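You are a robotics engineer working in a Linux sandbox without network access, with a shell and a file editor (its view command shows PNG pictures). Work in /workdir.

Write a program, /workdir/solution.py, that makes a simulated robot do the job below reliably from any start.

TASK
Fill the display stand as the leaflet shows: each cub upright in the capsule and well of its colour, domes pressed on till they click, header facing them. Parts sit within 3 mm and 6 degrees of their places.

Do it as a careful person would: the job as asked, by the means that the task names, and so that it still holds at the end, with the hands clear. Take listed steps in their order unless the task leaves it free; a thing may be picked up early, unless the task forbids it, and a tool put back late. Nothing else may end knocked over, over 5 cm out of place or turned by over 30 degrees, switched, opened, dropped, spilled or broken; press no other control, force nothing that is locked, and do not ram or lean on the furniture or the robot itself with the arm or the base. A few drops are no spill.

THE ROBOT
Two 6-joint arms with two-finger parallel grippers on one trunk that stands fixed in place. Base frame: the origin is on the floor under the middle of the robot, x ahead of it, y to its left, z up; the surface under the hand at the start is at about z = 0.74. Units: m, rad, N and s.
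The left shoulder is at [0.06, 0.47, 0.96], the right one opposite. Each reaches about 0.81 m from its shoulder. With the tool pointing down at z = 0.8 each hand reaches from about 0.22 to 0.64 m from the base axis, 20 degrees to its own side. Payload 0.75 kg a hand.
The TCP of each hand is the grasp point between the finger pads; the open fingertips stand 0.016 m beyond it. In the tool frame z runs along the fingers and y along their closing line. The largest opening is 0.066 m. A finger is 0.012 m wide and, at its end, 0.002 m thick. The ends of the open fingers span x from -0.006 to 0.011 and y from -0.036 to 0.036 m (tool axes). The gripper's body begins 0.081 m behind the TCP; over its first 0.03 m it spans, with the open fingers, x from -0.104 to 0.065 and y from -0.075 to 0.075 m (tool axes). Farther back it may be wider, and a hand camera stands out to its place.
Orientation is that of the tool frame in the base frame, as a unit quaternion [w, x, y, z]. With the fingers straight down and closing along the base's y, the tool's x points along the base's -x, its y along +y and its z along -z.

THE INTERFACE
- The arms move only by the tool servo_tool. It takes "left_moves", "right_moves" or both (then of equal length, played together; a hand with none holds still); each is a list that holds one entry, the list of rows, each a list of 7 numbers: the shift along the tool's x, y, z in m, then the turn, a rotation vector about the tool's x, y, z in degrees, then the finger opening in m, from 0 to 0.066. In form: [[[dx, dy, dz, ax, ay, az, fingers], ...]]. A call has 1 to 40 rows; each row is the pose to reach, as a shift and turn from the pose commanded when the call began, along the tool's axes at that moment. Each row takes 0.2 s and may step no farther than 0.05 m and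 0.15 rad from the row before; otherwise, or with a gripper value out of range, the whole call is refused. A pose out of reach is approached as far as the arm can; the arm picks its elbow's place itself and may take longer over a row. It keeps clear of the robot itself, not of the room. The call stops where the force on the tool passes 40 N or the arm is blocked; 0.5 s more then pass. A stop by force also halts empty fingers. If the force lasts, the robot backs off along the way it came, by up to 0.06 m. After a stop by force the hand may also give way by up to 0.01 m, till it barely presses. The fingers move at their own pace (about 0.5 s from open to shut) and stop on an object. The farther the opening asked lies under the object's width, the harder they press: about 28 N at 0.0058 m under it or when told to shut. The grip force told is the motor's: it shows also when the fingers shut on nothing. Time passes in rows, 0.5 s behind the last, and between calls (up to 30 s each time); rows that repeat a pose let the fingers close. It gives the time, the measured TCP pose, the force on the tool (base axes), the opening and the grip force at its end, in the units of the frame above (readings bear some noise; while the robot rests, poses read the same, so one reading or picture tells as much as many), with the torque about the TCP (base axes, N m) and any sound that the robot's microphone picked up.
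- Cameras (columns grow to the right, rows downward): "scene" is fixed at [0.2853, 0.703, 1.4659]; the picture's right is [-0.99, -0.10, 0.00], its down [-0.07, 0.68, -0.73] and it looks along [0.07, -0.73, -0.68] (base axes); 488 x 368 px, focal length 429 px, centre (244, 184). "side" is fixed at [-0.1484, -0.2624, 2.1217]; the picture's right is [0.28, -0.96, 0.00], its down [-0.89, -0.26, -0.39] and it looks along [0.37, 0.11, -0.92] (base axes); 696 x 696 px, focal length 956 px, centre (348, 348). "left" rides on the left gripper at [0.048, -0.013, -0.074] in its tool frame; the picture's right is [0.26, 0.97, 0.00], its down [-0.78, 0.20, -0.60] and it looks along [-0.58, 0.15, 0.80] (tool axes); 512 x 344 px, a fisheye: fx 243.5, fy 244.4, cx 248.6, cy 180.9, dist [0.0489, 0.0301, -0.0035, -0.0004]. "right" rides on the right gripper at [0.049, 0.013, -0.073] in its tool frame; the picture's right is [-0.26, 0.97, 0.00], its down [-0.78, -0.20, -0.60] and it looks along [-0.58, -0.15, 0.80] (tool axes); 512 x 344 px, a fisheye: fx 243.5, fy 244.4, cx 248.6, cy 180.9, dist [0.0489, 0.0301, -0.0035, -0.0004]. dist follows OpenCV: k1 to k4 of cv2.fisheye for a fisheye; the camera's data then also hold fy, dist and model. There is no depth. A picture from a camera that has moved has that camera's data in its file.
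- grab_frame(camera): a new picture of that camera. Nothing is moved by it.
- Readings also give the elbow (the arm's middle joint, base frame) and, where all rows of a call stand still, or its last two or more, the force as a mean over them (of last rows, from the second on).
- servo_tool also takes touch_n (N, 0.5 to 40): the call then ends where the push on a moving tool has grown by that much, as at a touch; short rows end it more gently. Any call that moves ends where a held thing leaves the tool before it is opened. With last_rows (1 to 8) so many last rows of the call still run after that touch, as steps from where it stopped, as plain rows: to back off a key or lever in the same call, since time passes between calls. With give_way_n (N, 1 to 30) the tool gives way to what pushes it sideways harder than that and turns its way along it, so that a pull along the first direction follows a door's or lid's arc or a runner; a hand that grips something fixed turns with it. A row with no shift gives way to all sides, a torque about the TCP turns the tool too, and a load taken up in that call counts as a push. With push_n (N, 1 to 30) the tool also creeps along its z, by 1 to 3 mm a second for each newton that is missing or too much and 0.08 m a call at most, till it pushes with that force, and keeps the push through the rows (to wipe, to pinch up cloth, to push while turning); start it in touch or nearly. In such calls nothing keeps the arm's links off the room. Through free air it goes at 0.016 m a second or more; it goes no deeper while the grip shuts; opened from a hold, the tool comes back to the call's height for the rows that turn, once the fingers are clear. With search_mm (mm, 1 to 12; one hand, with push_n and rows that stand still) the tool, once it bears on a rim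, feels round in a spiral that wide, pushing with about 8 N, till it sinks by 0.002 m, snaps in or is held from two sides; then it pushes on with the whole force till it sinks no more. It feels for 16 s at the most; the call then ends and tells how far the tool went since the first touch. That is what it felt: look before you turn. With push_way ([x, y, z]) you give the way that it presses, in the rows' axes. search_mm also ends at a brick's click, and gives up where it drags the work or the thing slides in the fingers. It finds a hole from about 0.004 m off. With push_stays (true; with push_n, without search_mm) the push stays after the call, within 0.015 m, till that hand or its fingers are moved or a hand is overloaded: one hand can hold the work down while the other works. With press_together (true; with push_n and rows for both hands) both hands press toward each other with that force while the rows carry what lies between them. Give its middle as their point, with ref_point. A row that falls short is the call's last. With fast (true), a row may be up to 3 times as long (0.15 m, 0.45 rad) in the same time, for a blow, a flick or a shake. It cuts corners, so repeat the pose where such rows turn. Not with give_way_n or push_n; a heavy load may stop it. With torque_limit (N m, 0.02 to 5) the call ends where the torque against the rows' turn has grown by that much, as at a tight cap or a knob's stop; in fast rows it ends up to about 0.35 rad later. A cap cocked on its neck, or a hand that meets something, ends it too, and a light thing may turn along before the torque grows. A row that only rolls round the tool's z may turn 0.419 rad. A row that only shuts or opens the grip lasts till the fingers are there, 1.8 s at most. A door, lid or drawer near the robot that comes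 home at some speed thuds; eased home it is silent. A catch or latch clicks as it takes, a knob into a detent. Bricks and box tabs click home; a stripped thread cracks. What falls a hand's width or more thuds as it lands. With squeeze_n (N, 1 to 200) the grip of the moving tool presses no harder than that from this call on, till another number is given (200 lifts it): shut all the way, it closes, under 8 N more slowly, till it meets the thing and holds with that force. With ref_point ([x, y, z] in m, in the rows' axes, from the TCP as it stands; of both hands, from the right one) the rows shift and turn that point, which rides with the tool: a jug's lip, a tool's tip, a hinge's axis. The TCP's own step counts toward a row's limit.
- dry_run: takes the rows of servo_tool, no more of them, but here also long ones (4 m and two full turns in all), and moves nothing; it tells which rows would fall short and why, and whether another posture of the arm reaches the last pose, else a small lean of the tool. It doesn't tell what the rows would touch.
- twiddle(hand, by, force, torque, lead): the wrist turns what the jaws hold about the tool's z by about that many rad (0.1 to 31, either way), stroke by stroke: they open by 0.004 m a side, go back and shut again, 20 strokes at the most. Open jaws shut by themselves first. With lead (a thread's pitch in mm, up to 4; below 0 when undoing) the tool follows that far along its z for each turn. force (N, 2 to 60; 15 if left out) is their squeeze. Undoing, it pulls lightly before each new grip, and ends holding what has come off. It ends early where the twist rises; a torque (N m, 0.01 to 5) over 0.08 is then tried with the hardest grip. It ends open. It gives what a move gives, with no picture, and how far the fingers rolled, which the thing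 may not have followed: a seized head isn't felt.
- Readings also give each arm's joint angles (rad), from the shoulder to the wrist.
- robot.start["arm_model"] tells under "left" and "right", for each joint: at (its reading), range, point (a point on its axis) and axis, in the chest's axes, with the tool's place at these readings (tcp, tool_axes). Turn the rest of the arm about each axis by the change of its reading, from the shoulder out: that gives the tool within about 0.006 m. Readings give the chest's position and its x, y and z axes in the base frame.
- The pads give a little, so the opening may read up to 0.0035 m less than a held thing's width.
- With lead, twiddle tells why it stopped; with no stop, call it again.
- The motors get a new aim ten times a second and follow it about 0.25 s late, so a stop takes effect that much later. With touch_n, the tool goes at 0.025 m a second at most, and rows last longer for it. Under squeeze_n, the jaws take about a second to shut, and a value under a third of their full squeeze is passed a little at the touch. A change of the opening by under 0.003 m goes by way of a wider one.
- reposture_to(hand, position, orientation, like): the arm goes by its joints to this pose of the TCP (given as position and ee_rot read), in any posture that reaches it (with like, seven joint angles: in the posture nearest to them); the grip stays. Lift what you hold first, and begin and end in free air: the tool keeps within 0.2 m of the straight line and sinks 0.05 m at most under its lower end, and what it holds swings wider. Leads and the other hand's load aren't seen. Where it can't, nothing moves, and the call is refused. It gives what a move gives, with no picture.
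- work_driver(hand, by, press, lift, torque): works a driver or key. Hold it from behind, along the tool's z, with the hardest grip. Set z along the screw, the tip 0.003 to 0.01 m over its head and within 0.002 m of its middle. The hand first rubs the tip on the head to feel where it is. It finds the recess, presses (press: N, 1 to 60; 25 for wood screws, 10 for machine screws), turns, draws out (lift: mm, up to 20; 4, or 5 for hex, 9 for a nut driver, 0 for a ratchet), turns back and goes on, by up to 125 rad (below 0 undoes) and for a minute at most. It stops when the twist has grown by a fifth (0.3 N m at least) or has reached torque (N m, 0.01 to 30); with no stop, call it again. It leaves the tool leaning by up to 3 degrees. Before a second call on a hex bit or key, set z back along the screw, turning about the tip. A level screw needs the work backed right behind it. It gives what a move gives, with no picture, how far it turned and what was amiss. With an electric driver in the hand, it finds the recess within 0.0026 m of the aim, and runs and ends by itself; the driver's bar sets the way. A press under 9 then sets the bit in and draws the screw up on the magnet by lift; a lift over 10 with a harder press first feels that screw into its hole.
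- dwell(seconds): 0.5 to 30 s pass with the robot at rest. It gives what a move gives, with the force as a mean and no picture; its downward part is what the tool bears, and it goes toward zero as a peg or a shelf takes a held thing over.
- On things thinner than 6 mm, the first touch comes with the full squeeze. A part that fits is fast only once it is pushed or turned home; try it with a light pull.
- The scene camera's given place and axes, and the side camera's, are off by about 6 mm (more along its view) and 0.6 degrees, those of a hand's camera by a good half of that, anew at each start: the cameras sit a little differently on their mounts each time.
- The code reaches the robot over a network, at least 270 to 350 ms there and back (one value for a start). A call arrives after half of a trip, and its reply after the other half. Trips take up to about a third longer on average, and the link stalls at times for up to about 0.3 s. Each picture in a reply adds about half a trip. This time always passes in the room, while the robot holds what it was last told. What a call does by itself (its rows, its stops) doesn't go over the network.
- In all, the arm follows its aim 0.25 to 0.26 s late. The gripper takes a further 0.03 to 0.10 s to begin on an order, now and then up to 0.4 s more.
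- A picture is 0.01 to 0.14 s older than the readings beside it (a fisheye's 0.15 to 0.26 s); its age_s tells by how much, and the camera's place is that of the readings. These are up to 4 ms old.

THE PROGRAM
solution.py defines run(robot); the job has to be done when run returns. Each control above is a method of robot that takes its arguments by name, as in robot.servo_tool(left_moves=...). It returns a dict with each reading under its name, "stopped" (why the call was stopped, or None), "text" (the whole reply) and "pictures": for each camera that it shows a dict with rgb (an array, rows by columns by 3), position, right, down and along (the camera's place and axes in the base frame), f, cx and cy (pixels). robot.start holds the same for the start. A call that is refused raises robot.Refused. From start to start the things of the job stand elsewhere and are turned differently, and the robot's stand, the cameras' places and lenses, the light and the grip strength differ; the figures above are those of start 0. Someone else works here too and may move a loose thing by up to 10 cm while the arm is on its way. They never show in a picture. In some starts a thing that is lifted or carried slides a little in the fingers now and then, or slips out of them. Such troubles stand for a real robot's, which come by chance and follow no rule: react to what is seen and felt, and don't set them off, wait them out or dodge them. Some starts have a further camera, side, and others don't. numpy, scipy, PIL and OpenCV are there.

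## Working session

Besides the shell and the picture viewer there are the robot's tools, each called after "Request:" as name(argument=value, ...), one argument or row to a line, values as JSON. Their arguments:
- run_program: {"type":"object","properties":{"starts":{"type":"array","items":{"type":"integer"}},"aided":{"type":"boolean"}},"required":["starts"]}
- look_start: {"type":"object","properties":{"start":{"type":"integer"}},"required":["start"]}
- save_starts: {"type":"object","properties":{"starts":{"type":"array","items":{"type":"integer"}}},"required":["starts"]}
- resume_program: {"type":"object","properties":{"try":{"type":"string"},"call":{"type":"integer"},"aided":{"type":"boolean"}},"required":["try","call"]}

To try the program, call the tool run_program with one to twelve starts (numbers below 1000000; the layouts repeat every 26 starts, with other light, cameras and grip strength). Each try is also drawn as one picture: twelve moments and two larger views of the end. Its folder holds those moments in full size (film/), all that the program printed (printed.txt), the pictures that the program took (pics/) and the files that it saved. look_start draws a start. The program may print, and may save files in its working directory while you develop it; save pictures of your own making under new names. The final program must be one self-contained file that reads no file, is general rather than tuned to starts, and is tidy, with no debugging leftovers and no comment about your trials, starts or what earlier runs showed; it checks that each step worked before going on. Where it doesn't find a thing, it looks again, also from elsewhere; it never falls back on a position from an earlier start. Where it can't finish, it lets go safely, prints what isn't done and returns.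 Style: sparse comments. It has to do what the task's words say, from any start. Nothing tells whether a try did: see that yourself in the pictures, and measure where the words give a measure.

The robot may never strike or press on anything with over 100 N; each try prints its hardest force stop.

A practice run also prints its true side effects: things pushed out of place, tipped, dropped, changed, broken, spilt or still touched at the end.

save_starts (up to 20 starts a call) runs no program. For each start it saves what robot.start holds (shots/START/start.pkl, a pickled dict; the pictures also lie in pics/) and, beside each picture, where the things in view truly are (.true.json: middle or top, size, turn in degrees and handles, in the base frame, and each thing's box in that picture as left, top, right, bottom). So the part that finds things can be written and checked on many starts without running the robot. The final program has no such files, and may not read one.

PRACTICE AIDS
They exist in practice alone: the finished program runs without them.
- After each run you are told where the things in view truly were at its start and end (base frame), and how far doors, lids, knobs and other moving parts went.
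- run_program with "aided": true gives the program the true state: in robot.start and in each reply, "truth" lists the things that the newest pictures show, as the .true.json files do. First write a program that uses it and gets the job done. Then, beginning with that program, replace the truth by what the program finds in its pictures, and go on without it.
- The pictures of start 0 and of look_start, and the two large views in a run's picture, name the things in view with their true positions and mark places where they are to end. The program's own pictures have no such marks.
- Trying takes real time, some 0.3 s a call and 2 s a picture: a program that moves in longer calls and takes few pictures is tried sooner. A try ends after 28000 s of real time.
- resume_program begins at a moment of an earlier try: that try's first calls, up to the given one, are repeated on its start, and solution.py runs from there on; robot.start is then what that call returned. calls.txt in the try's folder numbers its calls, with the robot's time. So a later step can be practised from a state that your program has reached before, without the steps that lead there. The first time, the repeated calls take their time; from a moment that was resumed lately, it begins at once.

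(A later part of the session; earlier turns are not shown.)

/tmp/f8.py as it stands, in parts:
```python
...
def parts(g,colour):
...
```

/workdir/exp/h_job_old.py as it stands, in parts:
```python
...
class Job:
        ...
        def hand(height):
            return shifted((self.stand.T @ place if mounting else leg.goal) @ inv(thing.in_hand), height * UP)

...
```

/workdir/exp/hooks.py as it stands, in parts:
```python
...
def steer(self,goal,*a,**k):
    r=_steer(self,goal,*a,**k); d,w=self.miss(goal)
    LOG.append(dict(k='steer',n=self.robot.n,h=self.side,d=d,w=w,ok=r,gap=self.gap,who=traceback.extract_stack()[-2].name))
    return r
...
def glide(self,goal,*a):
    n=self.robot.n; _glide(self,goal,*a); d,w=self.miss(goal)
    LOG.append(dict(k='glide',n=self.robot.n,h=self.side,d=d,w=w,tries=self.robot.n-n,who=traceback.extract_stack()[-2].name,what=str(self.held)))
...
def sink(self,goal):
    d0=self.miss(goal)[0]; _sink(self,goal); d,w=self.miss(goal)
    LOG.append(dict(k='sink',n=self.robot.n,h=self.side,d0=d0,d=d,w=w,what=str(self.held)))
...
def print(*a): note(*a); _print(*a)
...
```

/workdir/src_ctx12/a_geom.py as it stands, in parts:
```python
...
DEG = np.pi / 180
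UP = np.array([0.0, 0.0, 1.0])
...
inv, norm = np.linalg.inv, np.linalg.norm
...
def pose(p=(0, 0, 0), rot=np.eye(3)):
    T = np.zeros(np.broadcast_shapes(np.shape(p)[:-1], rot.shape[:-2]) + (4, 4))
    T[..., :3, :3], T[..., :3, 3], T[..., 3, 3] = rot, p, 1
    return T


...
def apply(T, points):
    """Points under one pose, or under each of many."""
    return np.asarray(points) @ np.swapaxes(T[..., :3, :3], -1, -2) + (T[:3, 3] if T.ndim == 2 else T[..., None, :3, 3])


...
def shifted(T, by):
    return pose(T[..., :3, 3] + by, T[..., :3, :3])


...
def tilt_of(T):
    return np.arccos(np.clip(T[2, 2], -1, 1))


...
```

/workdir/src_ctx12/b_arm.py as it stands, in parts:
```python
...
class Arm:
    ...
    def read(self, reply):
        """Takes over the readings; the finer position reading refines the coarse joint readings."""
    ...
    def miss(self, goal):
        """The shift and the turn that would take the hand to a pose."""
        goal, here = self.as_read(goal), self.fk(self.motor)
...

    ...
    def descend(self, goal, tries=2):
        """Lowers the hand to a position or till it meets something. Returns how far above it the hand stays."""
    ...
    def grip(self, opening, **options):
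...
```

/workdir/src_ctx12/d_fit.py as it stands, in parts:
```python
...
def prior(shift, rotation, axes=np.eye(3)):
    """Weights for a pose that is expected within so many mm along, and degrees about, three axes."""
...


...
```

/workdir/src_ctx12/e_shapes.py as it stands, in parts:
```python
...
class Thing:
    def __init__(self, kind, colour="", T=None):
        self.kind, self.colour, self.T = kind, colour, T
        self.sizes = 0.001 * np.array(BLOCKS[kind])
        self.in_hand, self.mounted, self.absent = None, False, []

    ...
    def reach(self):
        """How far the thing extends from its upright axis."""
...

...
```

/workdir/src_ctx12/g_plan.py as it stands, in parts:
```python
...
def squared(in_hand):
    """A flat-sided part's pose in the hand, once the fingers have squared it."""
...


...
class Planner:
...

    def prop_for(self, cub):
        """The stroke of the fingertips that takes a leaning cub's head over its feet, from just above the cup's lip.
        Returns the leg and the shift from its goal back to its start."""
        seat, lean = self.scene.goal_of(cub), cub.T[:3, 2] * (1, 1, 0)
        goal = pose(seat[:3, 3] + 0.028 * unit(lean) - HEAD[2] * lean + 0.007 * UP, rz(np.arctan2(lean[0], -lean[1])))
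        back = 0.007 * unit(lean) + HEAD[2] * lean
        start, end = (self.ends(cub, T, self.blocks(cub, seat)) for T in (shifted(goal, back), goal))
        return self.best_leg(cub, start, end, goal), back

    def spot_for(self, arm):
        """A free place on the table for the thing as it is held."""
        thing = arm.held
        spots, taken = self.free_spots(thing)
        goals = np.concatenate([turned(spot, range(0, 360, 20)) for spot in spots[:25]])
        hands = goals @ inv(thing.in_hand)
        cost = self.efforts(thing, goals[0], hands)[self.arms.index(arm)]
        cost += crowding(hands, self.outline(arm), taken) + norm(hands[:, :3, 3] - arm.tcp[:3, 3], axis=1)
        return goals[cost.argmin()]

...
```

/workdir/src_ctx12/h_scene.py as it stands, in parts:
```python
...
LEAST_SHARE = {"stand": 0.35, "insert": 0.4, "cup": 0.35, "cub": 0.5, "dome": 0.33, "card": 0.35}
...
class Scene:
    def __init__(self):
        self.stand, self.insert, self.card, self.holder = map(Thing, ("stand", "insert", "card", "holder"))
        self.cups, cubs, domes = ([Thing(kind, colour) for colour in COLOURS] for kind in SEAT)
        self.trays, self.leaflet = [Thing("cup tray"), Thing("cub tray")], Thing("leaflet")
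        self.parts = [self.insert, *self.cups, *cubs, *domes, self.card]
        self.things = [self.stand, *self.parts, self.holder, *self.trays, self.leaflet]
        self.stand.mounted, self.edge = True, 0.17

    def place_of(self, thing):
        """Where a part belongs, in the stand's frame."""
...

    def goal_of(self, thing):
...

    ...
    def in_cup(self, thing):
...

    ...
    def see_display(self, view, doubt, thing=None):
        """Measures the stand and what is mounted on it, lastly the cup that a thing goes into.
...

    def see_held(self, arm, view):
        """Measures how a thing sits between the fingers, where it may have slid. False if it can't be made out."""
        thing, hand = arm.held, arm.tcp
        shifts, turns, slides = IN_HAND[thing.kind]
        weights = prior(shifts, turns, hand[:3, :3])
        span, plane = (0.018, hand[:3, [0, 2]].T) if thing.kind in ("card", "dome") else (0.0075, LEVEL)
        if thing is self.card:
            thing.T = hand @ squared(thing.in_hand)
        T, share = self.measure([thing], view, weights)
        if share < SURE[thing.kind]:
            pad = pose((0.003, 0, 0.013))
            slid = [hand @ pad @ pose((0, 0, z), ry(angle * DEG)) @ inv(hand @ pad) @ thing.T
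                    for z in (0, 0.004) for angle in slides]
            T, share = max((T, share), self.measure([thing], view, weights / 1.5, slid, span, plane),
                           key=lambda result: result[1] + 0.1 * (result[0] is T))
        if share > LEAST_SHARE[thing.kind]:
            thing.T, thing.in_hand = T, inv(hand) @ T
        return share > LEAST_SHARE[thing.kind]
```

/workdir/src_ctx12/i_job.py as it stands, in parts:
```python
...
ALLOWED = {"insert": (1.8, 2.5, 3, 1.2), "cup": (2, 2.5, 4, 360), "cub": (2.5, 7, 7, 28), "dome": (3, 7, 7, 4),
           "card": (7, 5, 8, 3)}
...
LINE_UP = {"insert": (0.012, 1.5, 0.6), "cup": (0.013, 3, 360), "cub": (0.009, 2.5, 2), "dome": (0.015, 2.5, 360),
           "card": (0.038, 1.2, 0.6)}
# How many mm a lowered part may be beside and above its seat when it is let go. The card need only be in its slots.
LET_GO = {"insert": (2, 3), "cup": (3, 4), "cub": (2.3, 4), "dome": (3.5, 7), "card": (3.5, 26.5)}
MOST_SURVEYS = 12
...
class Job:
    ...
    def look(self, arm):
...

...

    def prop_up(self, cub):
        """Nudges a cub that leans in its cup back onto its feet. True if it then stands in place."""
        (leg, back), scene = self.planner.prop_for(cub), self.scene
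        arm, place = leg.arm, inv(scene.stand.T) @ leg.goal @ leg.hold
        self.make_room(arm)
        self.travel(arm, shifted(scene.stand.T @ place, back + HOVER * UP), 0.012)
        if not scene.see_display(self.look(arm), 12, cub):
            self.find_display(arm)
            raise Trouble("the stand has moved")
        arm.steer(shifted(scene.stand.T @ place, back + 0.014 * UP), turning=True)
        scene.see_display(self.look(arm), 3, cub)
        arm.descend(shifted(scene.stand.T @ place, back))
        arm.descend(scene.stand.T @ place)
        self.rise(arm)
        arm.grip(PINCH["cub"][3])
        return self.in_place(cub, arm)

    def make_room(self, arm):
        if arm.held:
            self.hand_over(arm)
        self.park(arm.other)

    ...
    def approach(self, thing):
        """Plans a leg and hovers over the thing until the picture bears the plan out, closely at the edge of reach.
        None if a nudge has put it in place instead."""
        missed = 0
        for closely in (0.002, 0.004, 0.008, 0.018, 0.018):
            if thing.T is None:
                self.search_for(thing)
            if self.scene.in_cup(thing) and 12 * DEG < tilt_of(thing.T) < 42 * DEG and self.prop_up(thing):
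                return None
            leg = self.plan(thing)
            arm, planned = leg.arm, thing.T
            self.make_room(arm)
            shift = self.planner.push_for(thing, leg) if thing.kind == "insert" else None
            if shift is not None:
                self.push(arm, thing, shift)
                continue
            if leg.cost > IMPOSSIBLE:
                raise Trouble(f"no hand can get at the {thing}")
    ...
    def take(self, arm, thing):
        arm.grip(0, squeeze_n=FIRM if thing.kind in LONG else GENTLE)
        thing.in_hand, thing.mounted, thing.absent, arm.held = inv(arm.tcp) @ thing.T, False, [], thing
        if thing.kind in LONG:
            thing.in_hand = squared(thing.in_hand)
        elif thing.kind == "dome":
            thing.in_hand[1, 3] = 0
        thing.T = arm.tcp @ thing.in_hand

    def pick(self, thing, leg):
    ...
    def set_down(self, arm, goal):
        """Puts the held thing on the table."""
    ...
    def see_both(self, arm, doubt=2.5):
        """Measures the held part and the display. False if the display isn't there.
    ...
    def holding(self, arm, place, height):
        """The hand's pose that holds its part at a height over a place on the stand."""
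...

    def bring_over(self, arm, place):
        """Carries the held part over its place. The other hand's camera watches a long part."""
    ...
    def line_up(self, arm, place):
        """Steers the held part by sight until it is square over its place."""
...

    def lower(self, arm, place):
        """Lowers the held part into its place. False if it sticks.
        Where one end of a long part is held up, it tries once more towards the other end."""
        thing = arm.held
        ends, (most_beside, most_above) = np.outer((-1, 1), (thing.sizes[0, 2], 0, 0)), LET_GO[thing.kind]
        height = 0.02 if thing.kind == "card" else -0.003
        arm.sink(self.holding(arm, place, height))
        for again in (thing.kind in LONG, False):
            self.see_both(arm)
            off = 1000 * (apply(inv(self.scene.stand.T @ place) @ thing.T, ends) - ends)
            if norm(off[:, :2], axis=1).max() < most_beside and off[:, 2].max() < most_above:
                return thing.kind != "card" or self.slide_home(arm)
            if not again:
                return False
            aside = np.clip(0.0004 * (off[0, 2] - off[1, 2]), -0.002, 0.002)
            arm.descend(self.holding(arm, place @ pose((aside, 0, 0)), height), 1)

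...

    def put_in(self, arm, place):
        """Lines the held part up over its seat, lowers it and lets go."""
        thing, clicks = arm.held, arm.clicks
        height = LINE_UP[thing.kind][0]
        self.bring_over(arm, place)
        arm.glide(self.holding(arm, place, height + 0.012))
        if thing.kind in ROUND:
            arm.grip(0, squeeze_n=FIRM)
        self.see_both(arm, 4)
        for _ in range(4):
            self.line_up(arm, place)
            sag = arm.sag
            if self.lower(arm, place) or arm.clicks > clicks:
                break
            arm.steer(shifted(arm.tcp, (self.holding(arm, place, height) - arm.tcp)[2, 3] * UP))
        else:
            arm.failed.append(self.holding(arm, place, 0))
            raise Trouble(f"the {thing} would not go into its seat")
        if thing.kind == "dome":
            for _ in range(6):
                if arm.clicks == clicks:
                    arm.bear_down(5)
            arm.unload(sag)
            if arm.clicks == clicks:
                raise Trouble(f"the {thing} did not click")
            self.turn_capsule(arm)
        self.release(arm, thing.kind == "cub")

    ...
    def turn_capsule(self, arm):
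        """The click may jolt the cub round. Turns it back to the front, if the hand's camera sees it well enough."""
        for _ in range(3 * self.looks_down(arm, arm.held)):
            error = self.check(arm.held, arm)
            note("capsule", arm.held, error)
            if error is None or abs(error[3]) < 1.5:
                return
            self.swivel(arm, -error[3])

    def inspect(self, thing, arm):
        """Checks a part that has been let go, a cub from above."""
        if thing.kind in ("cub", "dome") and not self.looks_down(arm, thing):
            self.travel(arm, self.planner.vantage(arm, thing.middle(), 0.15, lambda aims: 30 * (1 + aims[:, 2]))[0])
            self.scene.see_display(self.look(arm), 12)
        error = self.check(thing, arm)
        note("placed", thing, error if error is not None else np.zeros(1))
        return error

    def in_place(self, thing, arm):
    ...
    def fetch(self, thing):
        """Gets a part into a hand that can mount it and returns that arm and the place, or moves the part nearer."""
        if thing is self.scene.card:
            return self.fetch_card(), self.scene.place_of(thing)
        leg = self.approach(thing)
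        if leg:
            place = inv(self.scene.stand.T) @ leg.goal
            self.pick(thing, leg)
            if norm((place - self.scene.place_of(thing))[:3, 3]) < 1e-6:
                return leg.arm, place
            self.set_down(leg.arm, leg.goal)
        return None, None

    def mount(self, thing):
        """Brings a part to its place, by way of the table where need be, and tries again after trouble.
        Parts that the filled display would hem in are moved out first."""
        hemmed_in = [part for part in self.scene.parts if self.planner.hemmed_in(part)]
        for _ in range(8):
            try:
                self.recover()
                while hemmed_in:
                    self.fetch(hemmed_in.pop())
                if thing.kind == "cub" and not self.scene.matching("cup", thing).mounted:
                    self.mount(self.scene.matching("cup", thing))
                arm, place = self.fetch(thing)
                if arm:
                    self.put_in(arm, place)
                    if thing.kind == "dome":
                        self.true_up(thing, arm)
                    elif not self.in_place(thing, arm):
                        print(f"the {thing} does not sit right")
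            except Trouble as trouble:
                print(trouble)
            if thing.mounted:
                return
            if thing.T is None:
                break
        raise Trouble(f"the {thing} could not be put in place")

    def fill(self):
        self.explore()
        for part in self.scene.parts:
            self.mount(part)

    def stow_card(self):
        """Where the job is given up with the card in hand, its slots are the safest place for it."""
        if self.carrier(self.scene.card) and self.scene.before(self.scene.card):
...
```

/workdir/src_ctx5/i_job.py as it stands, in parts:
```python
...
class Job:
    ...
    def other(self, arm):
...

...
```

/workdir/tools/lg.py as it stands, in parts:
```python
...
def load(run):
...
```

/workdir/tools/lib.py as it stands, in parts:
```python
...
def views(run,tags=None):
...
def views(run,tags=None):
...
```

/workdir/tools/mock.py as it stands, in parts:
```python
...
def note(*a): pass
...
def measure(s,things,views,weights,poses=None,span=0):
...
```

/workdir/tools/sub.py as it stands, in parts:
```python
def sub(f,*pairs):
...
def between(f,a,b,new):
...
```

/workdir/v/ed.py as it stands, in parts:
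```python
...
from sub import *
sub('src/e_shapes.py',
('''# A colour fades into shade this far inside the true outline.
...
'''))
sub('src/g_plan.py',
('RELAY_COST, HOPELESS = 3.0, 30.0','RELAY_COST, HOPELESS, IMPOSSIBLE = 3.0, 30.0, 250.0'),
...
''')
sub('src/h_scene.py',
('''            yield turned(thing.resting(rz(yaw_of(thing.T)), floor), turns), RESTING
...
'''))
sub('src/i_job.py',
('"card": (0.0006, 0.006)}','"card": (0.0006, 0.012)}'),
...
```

```bash
cd /workdir && export OMP_NUM_THREADS=1; cat > /tmp/p1.py <<'E'
exec(open('/workdir/tools/sub.py').read())
sub('src/e_shapes.py',("self.in_hand, self.mounted, self.absent = None, False, []","self.in_hand, self.mounted, self.stood, self.absent = None, False, False, []"))
sub('src/h_scene.py',("""            thing.T = hand @ squared(thing.in_hand)
        T, share""","""            thing.T = hand @ squared(thing.in_hand)
        if thing.kind == "cub" and thing.stood:
            # From above, a tilt towards one finger looks like a shift. A cub that was gripped standing has none.
            across, up = hand[:3, 1], thing.T[:3, 2]
            weights[3:] = prior(shifts, (0.2, 4, 4), np.c_[np.cross(across, up), across, up])[3:]
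        T, share"""))
between('src/g_plan.py',"    def prop_for(self, cub):","    def spot_for(self, arm):","")
J='src/i_job.py'
between(J,"    def prop_up(self, cub):","    def make_room(self, arm):","")
sub(J,("""closely at the edge of reach.
        None if a nudge has put it in place instead.\"\"\"""","""closely at the edge of reach.\"\"\""""),
("""            if self.scene.in_cup(thing) and 12 * DEG < tilt_of(thing.T) < 42 * DEG and self.prop_up(thing):
                return None
""",""),
("""        if leg:
            place = inv(self.scene.stand.T) @ leg.goal
            self.pick(thing, leg)
            if norm((place - self.scene.place_of(thing))[:3, 3]) < 1e-6:
                return leg.arm, place
            self.set_down(leg.arm, leg.goal)
""","""        place = inv(self.scene.stand.T) @ leg.goal
        self.pick(thing, leg)
        if norm((place - self.scene.place_of(thing))[:3, 3]) < 1e-6:
            return leg.arm, place
        self.set_down(leg.arm, leg.goal)
"""),
("""inv(arm.tcp) @ thing.T, False, [], thing
""","""inv(arm.tcp) @ thing.T, False, [], thing
        thing.stood = tilt_of(thing.T) < 4 * DEG
"""),
("""# How many mm a lowered part may be beside and above its seat when it is let go. The card need only be in its slots.
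LET_GO = {"insert": (2, 3), "cup": (3, 4), "cub": (2.3, 4), "dome": (3.5, 7), "card": (3.5, 26.5)}""",
"""# How many mm a lowered part may be beside and above its seat when it is let go. The card need only be in its slots.
LET_GO = {"insert": (2, 3), "cup": (3, 4), "cub": (2.3, 4), "dome": (3.5, 7), "card": (3.5, 27)}"""))
E
python3 /tmp/p1.py; python3 tools/lowers.py cub '04*' | head -80; cat tools/lowers.py
```

```text
69
40_22 352 b r gap 21 meas 3.1 z 1.0 t 2 sh 0.82 | short 4.6 drift 3.8 | true 1.4 z 0.0 t 3 -> again
40_22 359 b r gap 21 meas 3.0 z 2.3 t 5 sh 0.75 | short 5.3 drift 3.8 | true 2.8 z 0.0 t 7 -> again
40_22 366 b r gap 21 meas 2.6 z 1.5 t 2 sh 0.73 | short 4.3 drift 2.7 | true 2.2 z 0.0 t 5 -> again
40_22 373 b r gap 21 meas 3.1 z 3.2 t 6 sh 0.68 | short 6.3 drift 5.6 | true 3.6 z 1.0 t 9 -> z 31 t 5
40_22 413 b r gap 21 meas 4.2 z 6.0 t 5 sh 0.70 | short 8.9 drift 4.5 | true 6.3 z 5.0 t 7 -> again
40_64 240 b l gap 20 meas 0.5 z 4.2 t 2 sh 0.83 | short 6.2 drift 0.4 | true 1.0 z 2.0 t 2 -> again
40_69 303 b l gap 20 meas 1.7 z 4.2 t 1 sh 0.78 | short 6.8 drift 2.7 | true 3.0 z 4.0 t 5 -> again
40_69 311 b l gap 20 meas 2.5 z 5.3 t 1 sh 0.75 | short 8.1 drift 3.9 | true 3.2 z 4.0 t 6 -> again
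40_69 325 b l gap 20 meas 1.5 z 3.0 t 2 sh 0.69 | short 6.1 drift 2.6 | true 2.0 z 1.0 t 8 -> z 1 t 16
40_69 365 b r gap 19 meas 0.4 z 3.1 t 7 sh 0.73 | short 4.7 drift 3.3 | true 2.2 z 1.0 t 12 -> z 1 t 10
41_52 274 b r gap 20 meas 2.1 z 3.9 t 2 sh 0.60 | short 5.3 drift 1.8 | true 1.0 z 3.0 t 3 -> z 0 t 0
41_65 209 p l gap 21 meas 2.8 z 4.6 t 2 sh 0.76 | short 8.6 drift 2.7 | true 2.8 z 4.0 t 5 -> again
41_65 249 b l gap 20 meas 2.6 z 4.1 t 0 sh 0.76 | short 6.3 drift 2.7 | true 3.2 z 3.0 t 4 -> again
41_65 257 b l gap 20 meas 3.1 z 3.8 t 1 sh 0.75 | short 6.1 drift 3.5 | true 2.8 z 1.0 t 4 -> again
41_65 264 b l gap 20 meas 1.7 z 3.7 t 1 sh 0.77 | short 6.7 drift 1.9 | true 3.6 z 2.0 t 5 -> z 1 t 30
41_65 420 b l gap 20 meas 1.8 z 3.7 t 1 sh 0.79 | short 6.3 drift 2.2 | true 2.8 z 3.0 t 4 -> z 1 t 26
41_65 562 b l gap 20 meas 1.9 z 2.8 t 4 sh 0.75 | short 5.1 drift 3.1 | true 2.0 z 1.0 t 8 -> z 1 t 20
41_68 203 p l gap 20 meas 1.1 z 2.1 t 1 sh 0.78 | short 5.3 drift 1.9 | true 1.4 z 2.0 t 0 -> z 0 t 0
41_74 256 p r gap 20 meas 3.0 z 1.5 t 3 sh 0.66 | short 4.5 drift 1.2 | true 1.0 z 1.0 t 1 -> again
# lowers.py kind RUNglobs: every lowering: measured and true offsets, shortfall, outcome
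exec(open('/workdir/tools/lib.py').read())
import os
kind=sys.argv[1]; S=Scene(); R=[]
for run in sorted(r.split('/')[-1] for p in sys.argv[2:] for r in glob.glob('/workdir/runs/'+p) if glob.glob(r+'/log.pkl')):
    f='/workdir/v/slim_%s.pkl'%run
    if not os.path.exists(f): pickle.dump([{k:v for k,v in e.items() if k not in('pic','start')} for e in load(run)],open(f,'wb'))
    L=pickle.load(open(f,'rb'))
    for i,e in enumerate(L):
        if e['k']!='sink' or not e['what'].endswith(kind): continue
        col=e['what'].split()[0]; idx=[str(t) for t in S.things].index(e['what'])
        P=[j for j in range(i,min(i+400,len(L))) if L[j]['k']=='pic'][:2]
        if len(P)<2: continue
        p,q=L[P[0]],L[P[1]]; fits=[g for g in L[P[0]:P[1]] if g['k']=='fit']
        own=[g for g in fits if g['i']==idx]; own=max(own,key=lambda g:g['share']+.1*(g is own[0]))
        st=[g for g in fits if g['i']==0][0]['T']; cup=[g for g in fits if g['what'].endswith('cup') and g['i']!=idx]
        seat=st@S.place_of(S.things[idx])
        if cup and cup[0]['share']>.35: seat=shifted(seat,(cup[0]['T']-cup[0]['T0'])[:3,3])
        off=1000*(own['T']-seat)[:3,3]
        get=lambda e,n:([t for t in e['truth'] or [] if t['name']==n]+[None])[0]
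        def true(e):
            if kind=='cub': a,b=get(e,col+' cub'),get(e,col+' capsule cup'); ref=b and np.add(b['centre'],(0,0,.011))
            else: a,b=get(e,col+' capsule cup'),get(e,'well insert'); ref=b and apply(tT(b,.765),well(col))
            return np.r_[1000*(a['centre']-ref),a['tilt']] if a and b else np.full(4,np.nan)
        R.append(dict(run=run,n=e['n'],col=col,off=off,tilt=tilt_of(own['T'])/DEG,share=own['share'],d0=e['d0']*1000,d=e['d']*1000,true=true(p),after=true(q) if q['tag']!='see_both' else None,gap=p['g']*1000,h=e['h']))
pickle.dump(R,open('/workdir/v/lowers_%s.pkl'%kind,'wb'))
print(len(R))
for r in R:
    t,a=r['true'],r['after']
    if a is None or t[2]>1.2 or a[3]>3 or os.environ.get('ALL'):
        print(r['run'][1:].replace('start',''),r['n'],r['col'][0],r['h'][0],'gap %.0f'%r['gap'],'meas %.1f z %.1f t %.0f sh %.2f'%(norm(r['off'][:2]),r['off'][2],r['tilt'],r['share']),'| short %.1f drift %.1f'%(-r['d'][2],norm((r['d']-r['d0'])[:2])),'| true %.1f z %.1f t %.0f'%(norm(t[:2]),t[2],t[3]),'->','again' if a is None else 'z %.0f t %.0f'%(a[2],a[3]))
```

```bash
cd /workdir && export OMP_NUM_THREADS=1; python3 tools/lowers.py cub '034*' '036*' '037*' '04*' >/dev/null; python3 -c "
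import pickle,numpy as np
R=pickle.load(open('v/lowers_cub.pkl','rb'))
g=[r for r in R if r['after'] is not None and r['after'][3]<=3]
print(len(g)); print(np.sort([r['off'][2] for r in g]).round(1)[-14:]); print(np.sort([-r['d'][2] for r in g]).round(1)[-14:]); print(np.sort([np.hypot(*r['off'][:2]) for r in g]).round(1)[-14:])
"
```

```text
119
[2.5 2.5 2.5 2.7 2.7 2.8 3.  3.  3.1 3.1 3.2 3.9 4.1 4.2]
[5.5 5.6 5.6 5.6 5.7 5.7 5.7 5.7 5.8 5.9 6.  6.2 6.6 7.8]
[1.7 1.8 1.8 1.8 1.9 1.9 1.9 1.9 2.  2.1 2.1 2.1 2.2 2.2]
```

```bash
cd /workdir && export OMP_NUM_THREADS=1; cat > /tmp/p2.py <<'E'
exec(open('/workdir/tools/sub.py').read())
J='src/i_job.py'
sub(J,('"cub": (2.3, 4), "dome": (3.5, 7), "card": (3.5, 27)}','"cub": (2.3, 3.3), "dome": (3.5, 7), "card": (3.5, 26.5)}'))
between(J,"    def lower(self, arm, place):","    def put_in(self, arm, place):",'''    def ends_off(self, thing, place):
        """How many mm each end of a part is off its place."""
        ends = np.outer((-1, 1), (thing.sizes[0, 2], 0, 0))
        return 1000 * (apply(inv(self.scene.stand.T @ place) @ thing.T, ends) - ends)

    def may_let_go(self, thing, place):
        off, (most_beside, most_above) = self.ends_off(thing, place), LET_GO[thing.kind]
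        return norm(off[:, :2], axis=1).max() < most_beside and off[:, 2].max() < most_above

    def lift_out(self, arm, place):
        lowest = 0.001 * self.ends_off(arm.held, place)[:, 2].min()
        arm.steer(shifted(arm.tcp, (LINE_UP[arm.held.kind][0] - lowest) * UP))

    def lower(self, arm, place):
        """Lowers the held part into its place. False if it sticks.
        Where one end of the insert is held up, it tries once more towards the other end."""
        thing = arm.held
        arm.sink(self.holding(arm, place, -0.003))
        self.see_both(arm)
        if thing.kind == "insert" and not self.may_let_go(thing, place):
            off = self.ends_off(thing, place)
            aside = np.clip(0.0004 * (off[0, 2] - off[1, 2]), -0.002, 0.002)
            arm.descend(self.holding(arm, place @ pose((aside, 0, 0)), -0.003), 1)
            self.see_both(arm)
        return self.may_let_go(thing, place)

    def slot_card(self, arm, place):
        """Feels the card into its slots; where one end is held up, the next try aims towards the other. False if it sticks."""
        for step in (0.0013, 0.001, 0.0008, 0.0008, 0):
            goal = shifted(arm.tcp, -0.021 * UP)
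            arm.sink(goal)
            self.see_both(arm)
            if arm.miss(goal)[0][2] > -0.003 or not step:
                break
            off = self.ends_off(arm.held, place)
            place = place @ pose((step * np.sign(off[0, 2] - off[1, 2] - off[:, 0].sum()), 0, 0))
            self.lift_out(arm, place)
            self.line_up(arm, place)
        return self.may_let_go(arm.held, place) and self.slide_home(arm)

    def slide_home(self, arm):
        """Pushed, the card would wedge. Between eased fingers it slides down its slots; if not, it is gripped again."""
        card = arm.held
        arm.grip(0.008)
        error = self.check(card, arm)
        if error is None or error[1] < ALLOWED["card"][1]:
            return True
        arm.held = None
        arm.descend(shifted(arm.tcp, (card.T @ inv(card.in_hand) - arm.tcp)[2, 3] * UP), 1)
        self.take(arm, card)
        return False

''')
sub(J,("""            if self.lower(arm, place) or arm.clicks > clicks:
                break
            arm.steer(shifted(arm.tcp, (self.holding(arm, place, height) - arm.tcp)[2, 3] * UP))
""","""            if lower(arm, place) or arm.clicks > clicks:
                break
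            self.lift_out(arm, place)
"""),
("""        height = LINE_UP[thing.kind][0]
        self.bring_over(arm, place)
        arm.glide(self.holding(arm, place, height + 0.012))
""","""        lower = self.slot_card if thing.kind == "card" else self.lower
        self.bring_over(arm, place)
        arm.glide(self.holding(arm, place, LINE_UP[thing.kind][0] + 0.012))
"""),
("""            note("capsule", arm.held, error)
""",""),
("""        error = self.check(thing, arm)
        note("placed", thing, error if error is not None else np.zeros(1))
        return error
""","""        return self.check(thing, arm)
"""),
("""        for _ in range(8):
            try:""","""        for _ in range(12):
            try:"""))
s=open('exp/hooks.py').read()
s+='''_check=Job.check
def check(self,thing,arm):
    e=_check(self,thing,arm); who=traceback.extract_stack()[-2].name
    if who=='slide_home': note('slid',e)
    else: note('placed' if who=='inspect' else 'capsule',thing,e if e is not None else np.zeros(1))
    return e
Job.check=check
'''
open('exp/hooks.py','w').write(s)
E
python3 /tmp/p2.py; grep -n "note(" src/*; ./build.sh exp/hooks.py exp/e11.py; cat tools/mk.sh; cat tools/mock.py | head -80
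cat > tools/lastlook.py <<'E'
# lastlook.py RUN...: the cubs as the observer's last picture shows them
exec(open('/workdir/tools/refit.py').read())
for run in sys.argv[1:]:
    L=load(run); arms,V=views(run); P=[e for e in L if e['k']=='pic']; e,v=P[-1],V[-1]; v.arm.offset=e['off']; S=Scene()
    for t,s in zip(S.things,e['state']): t.T,t.mounted=s[2],bool(s[3])
    S.card.T=S.goal_of(S.card); ok=S.see_display(v,8); out=[]
    for c in S.parts[4:7]:
        T,sh=S.measure([c],v,prior((1,1,1),(2,2,2)),[S.goal_of(c)],0.002); out.append('%.2f t%.0f'%(sh,tilt_of(T)/DEG))
    print(run,ok,'eye',(apply(inv(S.stand.T),v.pose[:3,3])).round(2),*out)
E
python3 tools/lastlook.py 041_start{52,53,57,60,68,71,74,77} & python3 tools/lastlook.py 041_start90 040_start{29,30,54,59,61,64,69}; wait
```

```text
#!/bin/bash
# mk.sh layouts: mock on two cores
export OMP_NUM_THREADS=1; cd /workdir; a=(); b=(); k=0
for i in "$@"; do if ((k++%2)); then b+=($i); else a+=($i); fi; done
python3 tools/mock.py "${a[@]}" > v/o1.txt 2>&1 & python3 tools/mock.py "${b[@]}" > v/o2.txt 2>&1; wait; cat v/o1.txt v/o2.txt | grep -v '^done$' | uniq -c | cut -c6-260
# mock.py layouts...: runs the job on a perfect kinematic robot with true poses in place of pictures
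exec(open('/workdir/tools/lib.py').read())
exec(open('/workdir/exp/truth_things.py').read())
import time,traceback,os,copy
def note(*a): pass
class Refused(Exception): pass
def full_truth(i):
    T=truth(i); names={t['name'] for t in T}
    for f in glob.glob('/workdir/runs/*_start*/log.pkl'):
        r=f.split('/')[-2]
        if int(r[:3])>=12 and int(r.split('start')[1])%26==i%26 and not {'leaflet','cub tray','capsule tray'}<=names:
            for t in alltruth(r):
                if t['name'] not in names: T.append(t); names.add(t['name'])
    return T
class Mock:
    Refused=Refused
    def __init__(s,i):
        s.start=start(i); s.arms={h:Arm(s,h) for h in('left','right')}; s.gap={h:OPEN for h in s.arms}; s.held={h:None for h in s.arms}; s.n=0; s.rows=0; s.worst={}
        f='/workdir/v/truth%d.pkl'%i
        if not os.path.exists(f): pickle.dump(full_truth(i),open(f,'wb'))
        s.tt=pickle.load(open(f,'rb')); s.world=things_from(s.tt)
        for t in s.world:
            if t.kind=='cub' and [u for u in s.tt if u['name']==str(t)][0]['tilt']>45: t.T=t.resting(rz(yaw_of(t.T))@rx(-83*DEG),TABLE)
    def grab_frame(s,camera): s.n+=1; return {'pictures':{camera:None}}
    def servo_tool(s,**k):
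        s.n+=1; text=''; heard=None
        for h,a in s.arms.items():
            if h+'_moves' not in k: continue
            rows=np.array(k[h+'_moves'][0]); T0=a.command; s.rows+=len(rows)
            d=np.diff(np.r_[np.zeros((1,7)),rows],axis=0)
            assert len(rows)<=40 and norm(d[:,:3],axis=1).max()<=.05 and norm(d[:,3:6],axis=1).max()<=8.6
            for r in rows:
                a.command=T0@twist(np.r_[r[:3],r[3:6]*DEG]); a.motor=a.ik(a.command)
                if norm((a.fk(a.motor)-a.command)[:3,3])>.004: text='out of reach'
                (os.environ.get('SL') and a.slack(a.command)<-1.1 and print('slack',h,[f.name for f in traceback.extract_stack()][-7:-2],a.motor.round(1))); s.worst['slack']=min(s.worst.get('slack',9),float(a.slack(a.command)))
                arms_near(s)
                if s.held[h]: s.held[h][0].T=a.command@s.held[h][1]
            if text: a.command=a.fk(a.motor)
            o=rows[-1,6]
            if s.held[h] and o>s.gap[h]:
                t=s.held[h][0]; s.held[h]=None; t.T=shifted(t.T,(0.003 if t.lowest(t.T)>TABLE+.002 else TABLE-t.lowest(t.T))*UP)
            if not s.held[h]:
                s.gap[h]=o
                for t in s.world:
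                    if t.kind in PINCH and o==0:
                        p=apply(inv(t.T)@a.command,(0.003,0,0.012))-PINCH[t.kind][0]*UP
                        if t.kind in('card','insert'): p[0]=max(abs(p[0])-.1,0)
                        if norm(p)<.008: s.held={k:None if v and v[0] is t else v for k,v in s.held.items()}; s.held[h]=(t,squared(inv(a.command)@t.T) if t.kind=='card' else inv(a.command)@t.T); s.gap[h]=PINCH[t.kind][2]-.001; break
            if s.held[h] and s.held[h][0].kind=='dome' and any(c.kind=='cup' and norm((c.T-s.held[h][0].T)[:3,3])<.018 for c in s.world): heard='snap'
        o={'stopped':None,'text':text,'heard':heard}
        for h,a in s.arms.items():
            o.update({h+'_joint angles':np.insert(a.motor*a.mirror,2,0),h+'_position':a.fk(a.motor)[:3,3],h+'_finger_gap':s.gap[h],h+'_force':[0,0,0]})
        return o
    def true(s,th):
        same=[t for t in s.world if t.kind==th.kind and t.colour in('',th.colour)]
        if th.T is None:
            same=[t for t in same if not any(o.kind==th.kind and o.T is not None and norm((o.T-t.T)[:2,3])<.01 for o in s.job.scene.things)]
            return same[0] if same else None
        return min(same,key=lambda t:norm((t.T-th.T)[:3,3]))
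class DummyView:
    def __init__(s,p,arm=None,white=None): s.white=None; s.arm=arm; s.pose=arm and arm.tcp@arm.mount
View=DummyView; find_mount=lambda *a:None; calibrate=lambda *a:None; Scene.ends_fit=lambda s,v:True
EDGES={3:.28,4:.28,22:.28,9:.28,17:.28,25:.18,16:.18,1:.18}
class Chart:
    def __init__(s,v): pass
    def near_edge(s): return EDGES.get(i%26,.28 if min(t['centre'][0] for t in R.tt)>.3 else .23)
Arm.band=property(lambda s:np.full(6,1e-5))
Arm.command_for=lambda s,w,rot:pose(s.command[:3]@s.tip-rot@s.tip[:3]+w,rot)
def find(s,chart,things,near=None):
    for t in things: t.T=None
    for t in things:
        w=R.true(t); t.T=None if w is None else w.T.copy()
Scene.error_of=lambda s,t,v:np.zeros(4)
Scene.see_against_display=lambda s,t,v,w:(setattr(t,'T',R.true(t).T.copy()),True)[1]
def measure(s,things,views,weights,poses=None,span=0):
    T=R.true(things[0]).T.copy()
    if things[0].kind in ROUND: T=pose(T[:3,3],things[0].T[:3,:3])
    if things[0].mounted: T=things[0].T
    return T,0.9
Scene.find=find; Scene.measure=measure
041_start90 True eye [ 0.03 -0.2   0.28] 0.73 t4 0.68 t2 0.64 t3
040_start29 True eye [ 0.01 -0.23  0.24] 0.66 t3 0.77 t2 0.77 t2
040_start30 True eye [ 0.01 -0.21  0.27] 0.68 t4 0.76 t2 0.74 t3
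040_start54 True eye [ 0.   -0.24  0.24] 0.79 t3 0.71 t2 0.77 t2
040_start59 True eye [0.11 0.32 0.31] 0.00 t0 0.00 t0 0.00 t0
040_start61 True eye [-0.   -0.23  0.25] 0.79 t3 0.73 t2 0.77 t1
040_start64 True eye [ 0.03 -0.2   0.27] 0.64 t3 0.72 t2 0.69 t3
040_start69 True eye [0.11 0.3  0.24] 0.00 t0 0.00 t0 0.00 t0
041_start52 True eye [-0.01 -0.23  0.24] 0.72 t2 0.69 t2 0.73 t2
041_start53 True eye [ 0.05 -0.23  0.24] 0.75 t2 0.74 t1 0.72 t1
041_start57 True eye [-0.01  0.29  0.28] 0.00 t1 0.00 t1 0.00 t1
041_start60 True eye [ 0.08 -0.21  0.24] 0.77 t5 0.76 t5 0.61 t5
041_start68 True eye [-0.   -0.23  0.25] 0.68 t4 0.74 t3 0.80 t3
041_start71 True eye [ 0.02 -0.24  0.24] 0.41 t6 0.70 t2 0.74 t2
041_start74 True eye [0.06 0.23 0.24] 0.00 t1 0.00 t1 0.00 t1
041_start77 True eye [ 0.02 -0.23  0.24] 0.82 t3 0.71 t2 0.75 t2
```

```bash
cd /workdir && export OMP_NUM_THREADS=1; cat > /tmp/p3.py <<'E'
exec(open('/workdir/tools/sub.py').read())
sub('src/h_scene.py',("self.cups, cubs, domes = (","self.cups, self.cubs, domes = ("),("*self.cups, *cubs, *domes","*self.cups, *self.cubs, *domes"),
("    def see_held(self, arm, view):",'''    def fallen_cubs(self, view):
        """The cubs that a picture of the display's front doesn't show standing in their capsules."""
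        if apply(inv(self.stand.T), view.pose[:3, 3])[1] > 0 or not self.see_display(view, 8):
            return []
        weights = prior((1, 1, 1), (2, 2, 2))
        return [cub for cub in self.cubs if self.measure([cub], view, weights, span=0.002)[1] < LEAST_SHARE["cub"]]

    def see_held(self, arm, view):'''))
sub('src/i_job.py',("""            self.mount(part)

""","""            self.mount(part)
        self.doubtful += self.scene.fallen_cubs(self.look(self.observer))

"""))
E
python3 /tmp/p3.py; ./build.sh; head -20 tools/lib.py; tools/mk.sh 0 5 19 13; python3 -m pyflakes solution.py 2>&1 | head
```

```text
import glob,sys,pickle
sys.path.insert(0,'/workdir/tools')
for _f in sorted(glob.glob('/workdir/src/*.py')): exec(compile(open(_f).read(),_f,'exec'))
from lg import load,pics,grid
from truth import truth,start
np.set_printoptions(precision=3,suppress=True,linewidth=200)
class Fake:
    def __init__(s,st): s.start=st
def tT(t,z=None): return flat(t['centre'][0],t['centre'][1],np.radians(t['yaw']),t['foot_top_z'][0] if z is None else z)
def views(run,tags=None):
    i=int(run.split('start')[1]); st=start(i); arms={}; out=[]
    for s in('left','right'):
        A=arms[s]=Arm(Fake(st),s); A.v0=View(st['pictures'][s],A); find_mount(A,[A.v0])
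    for e in pics(run,tags):
        A=arms[e['h']]; A.motor=A.ik(camera_pose(e['pic'])@inv(A.given_mount)); A.gap=e['g']; v=View(e['pic'],A,A.v0.white); v.tag=e['tag']; v.truth=e['truth']; v.raw=e['pic']['rgb']; out.append(v)
    return arms,out
def show(v,sc=2):
    return cv2.resize(np.clip(v.rgb*170,0,255).astype(np.uint8),None,fx=sc,fy=sc,interpolation=cv2.INTER_CUBIC)
def dots(im,uv,sc=2,col=(255,0,0),r=1):
    for u in np.reshape(uv,(-1,2)):
 1 0 n 418 slack 0.98 bcubL4 ycubL23 ycubL7 legs 15 37s -22/0 -22/0 -22/0 -22/0 75/90 -30/90 -30/0
 1 19 n 387 slack -0.24 pcubL11 bcubL7 legs 14 25s -45/80 -22/0 15/0 -22/0 -22/0 -22/0
 1 5 n 368 slack 0.07 insL5 bcubL9 ycubL12 carL13 passl99 legs 13 36s 0/0 -30/90 -30/80
 1 13 n 381 slack 0.15 pcubL13 pcubL9 carL5 passl99 legs 13 29s -22/0 -38/10 -30/0 -22/0
python3.13: No module named pyflakes
```

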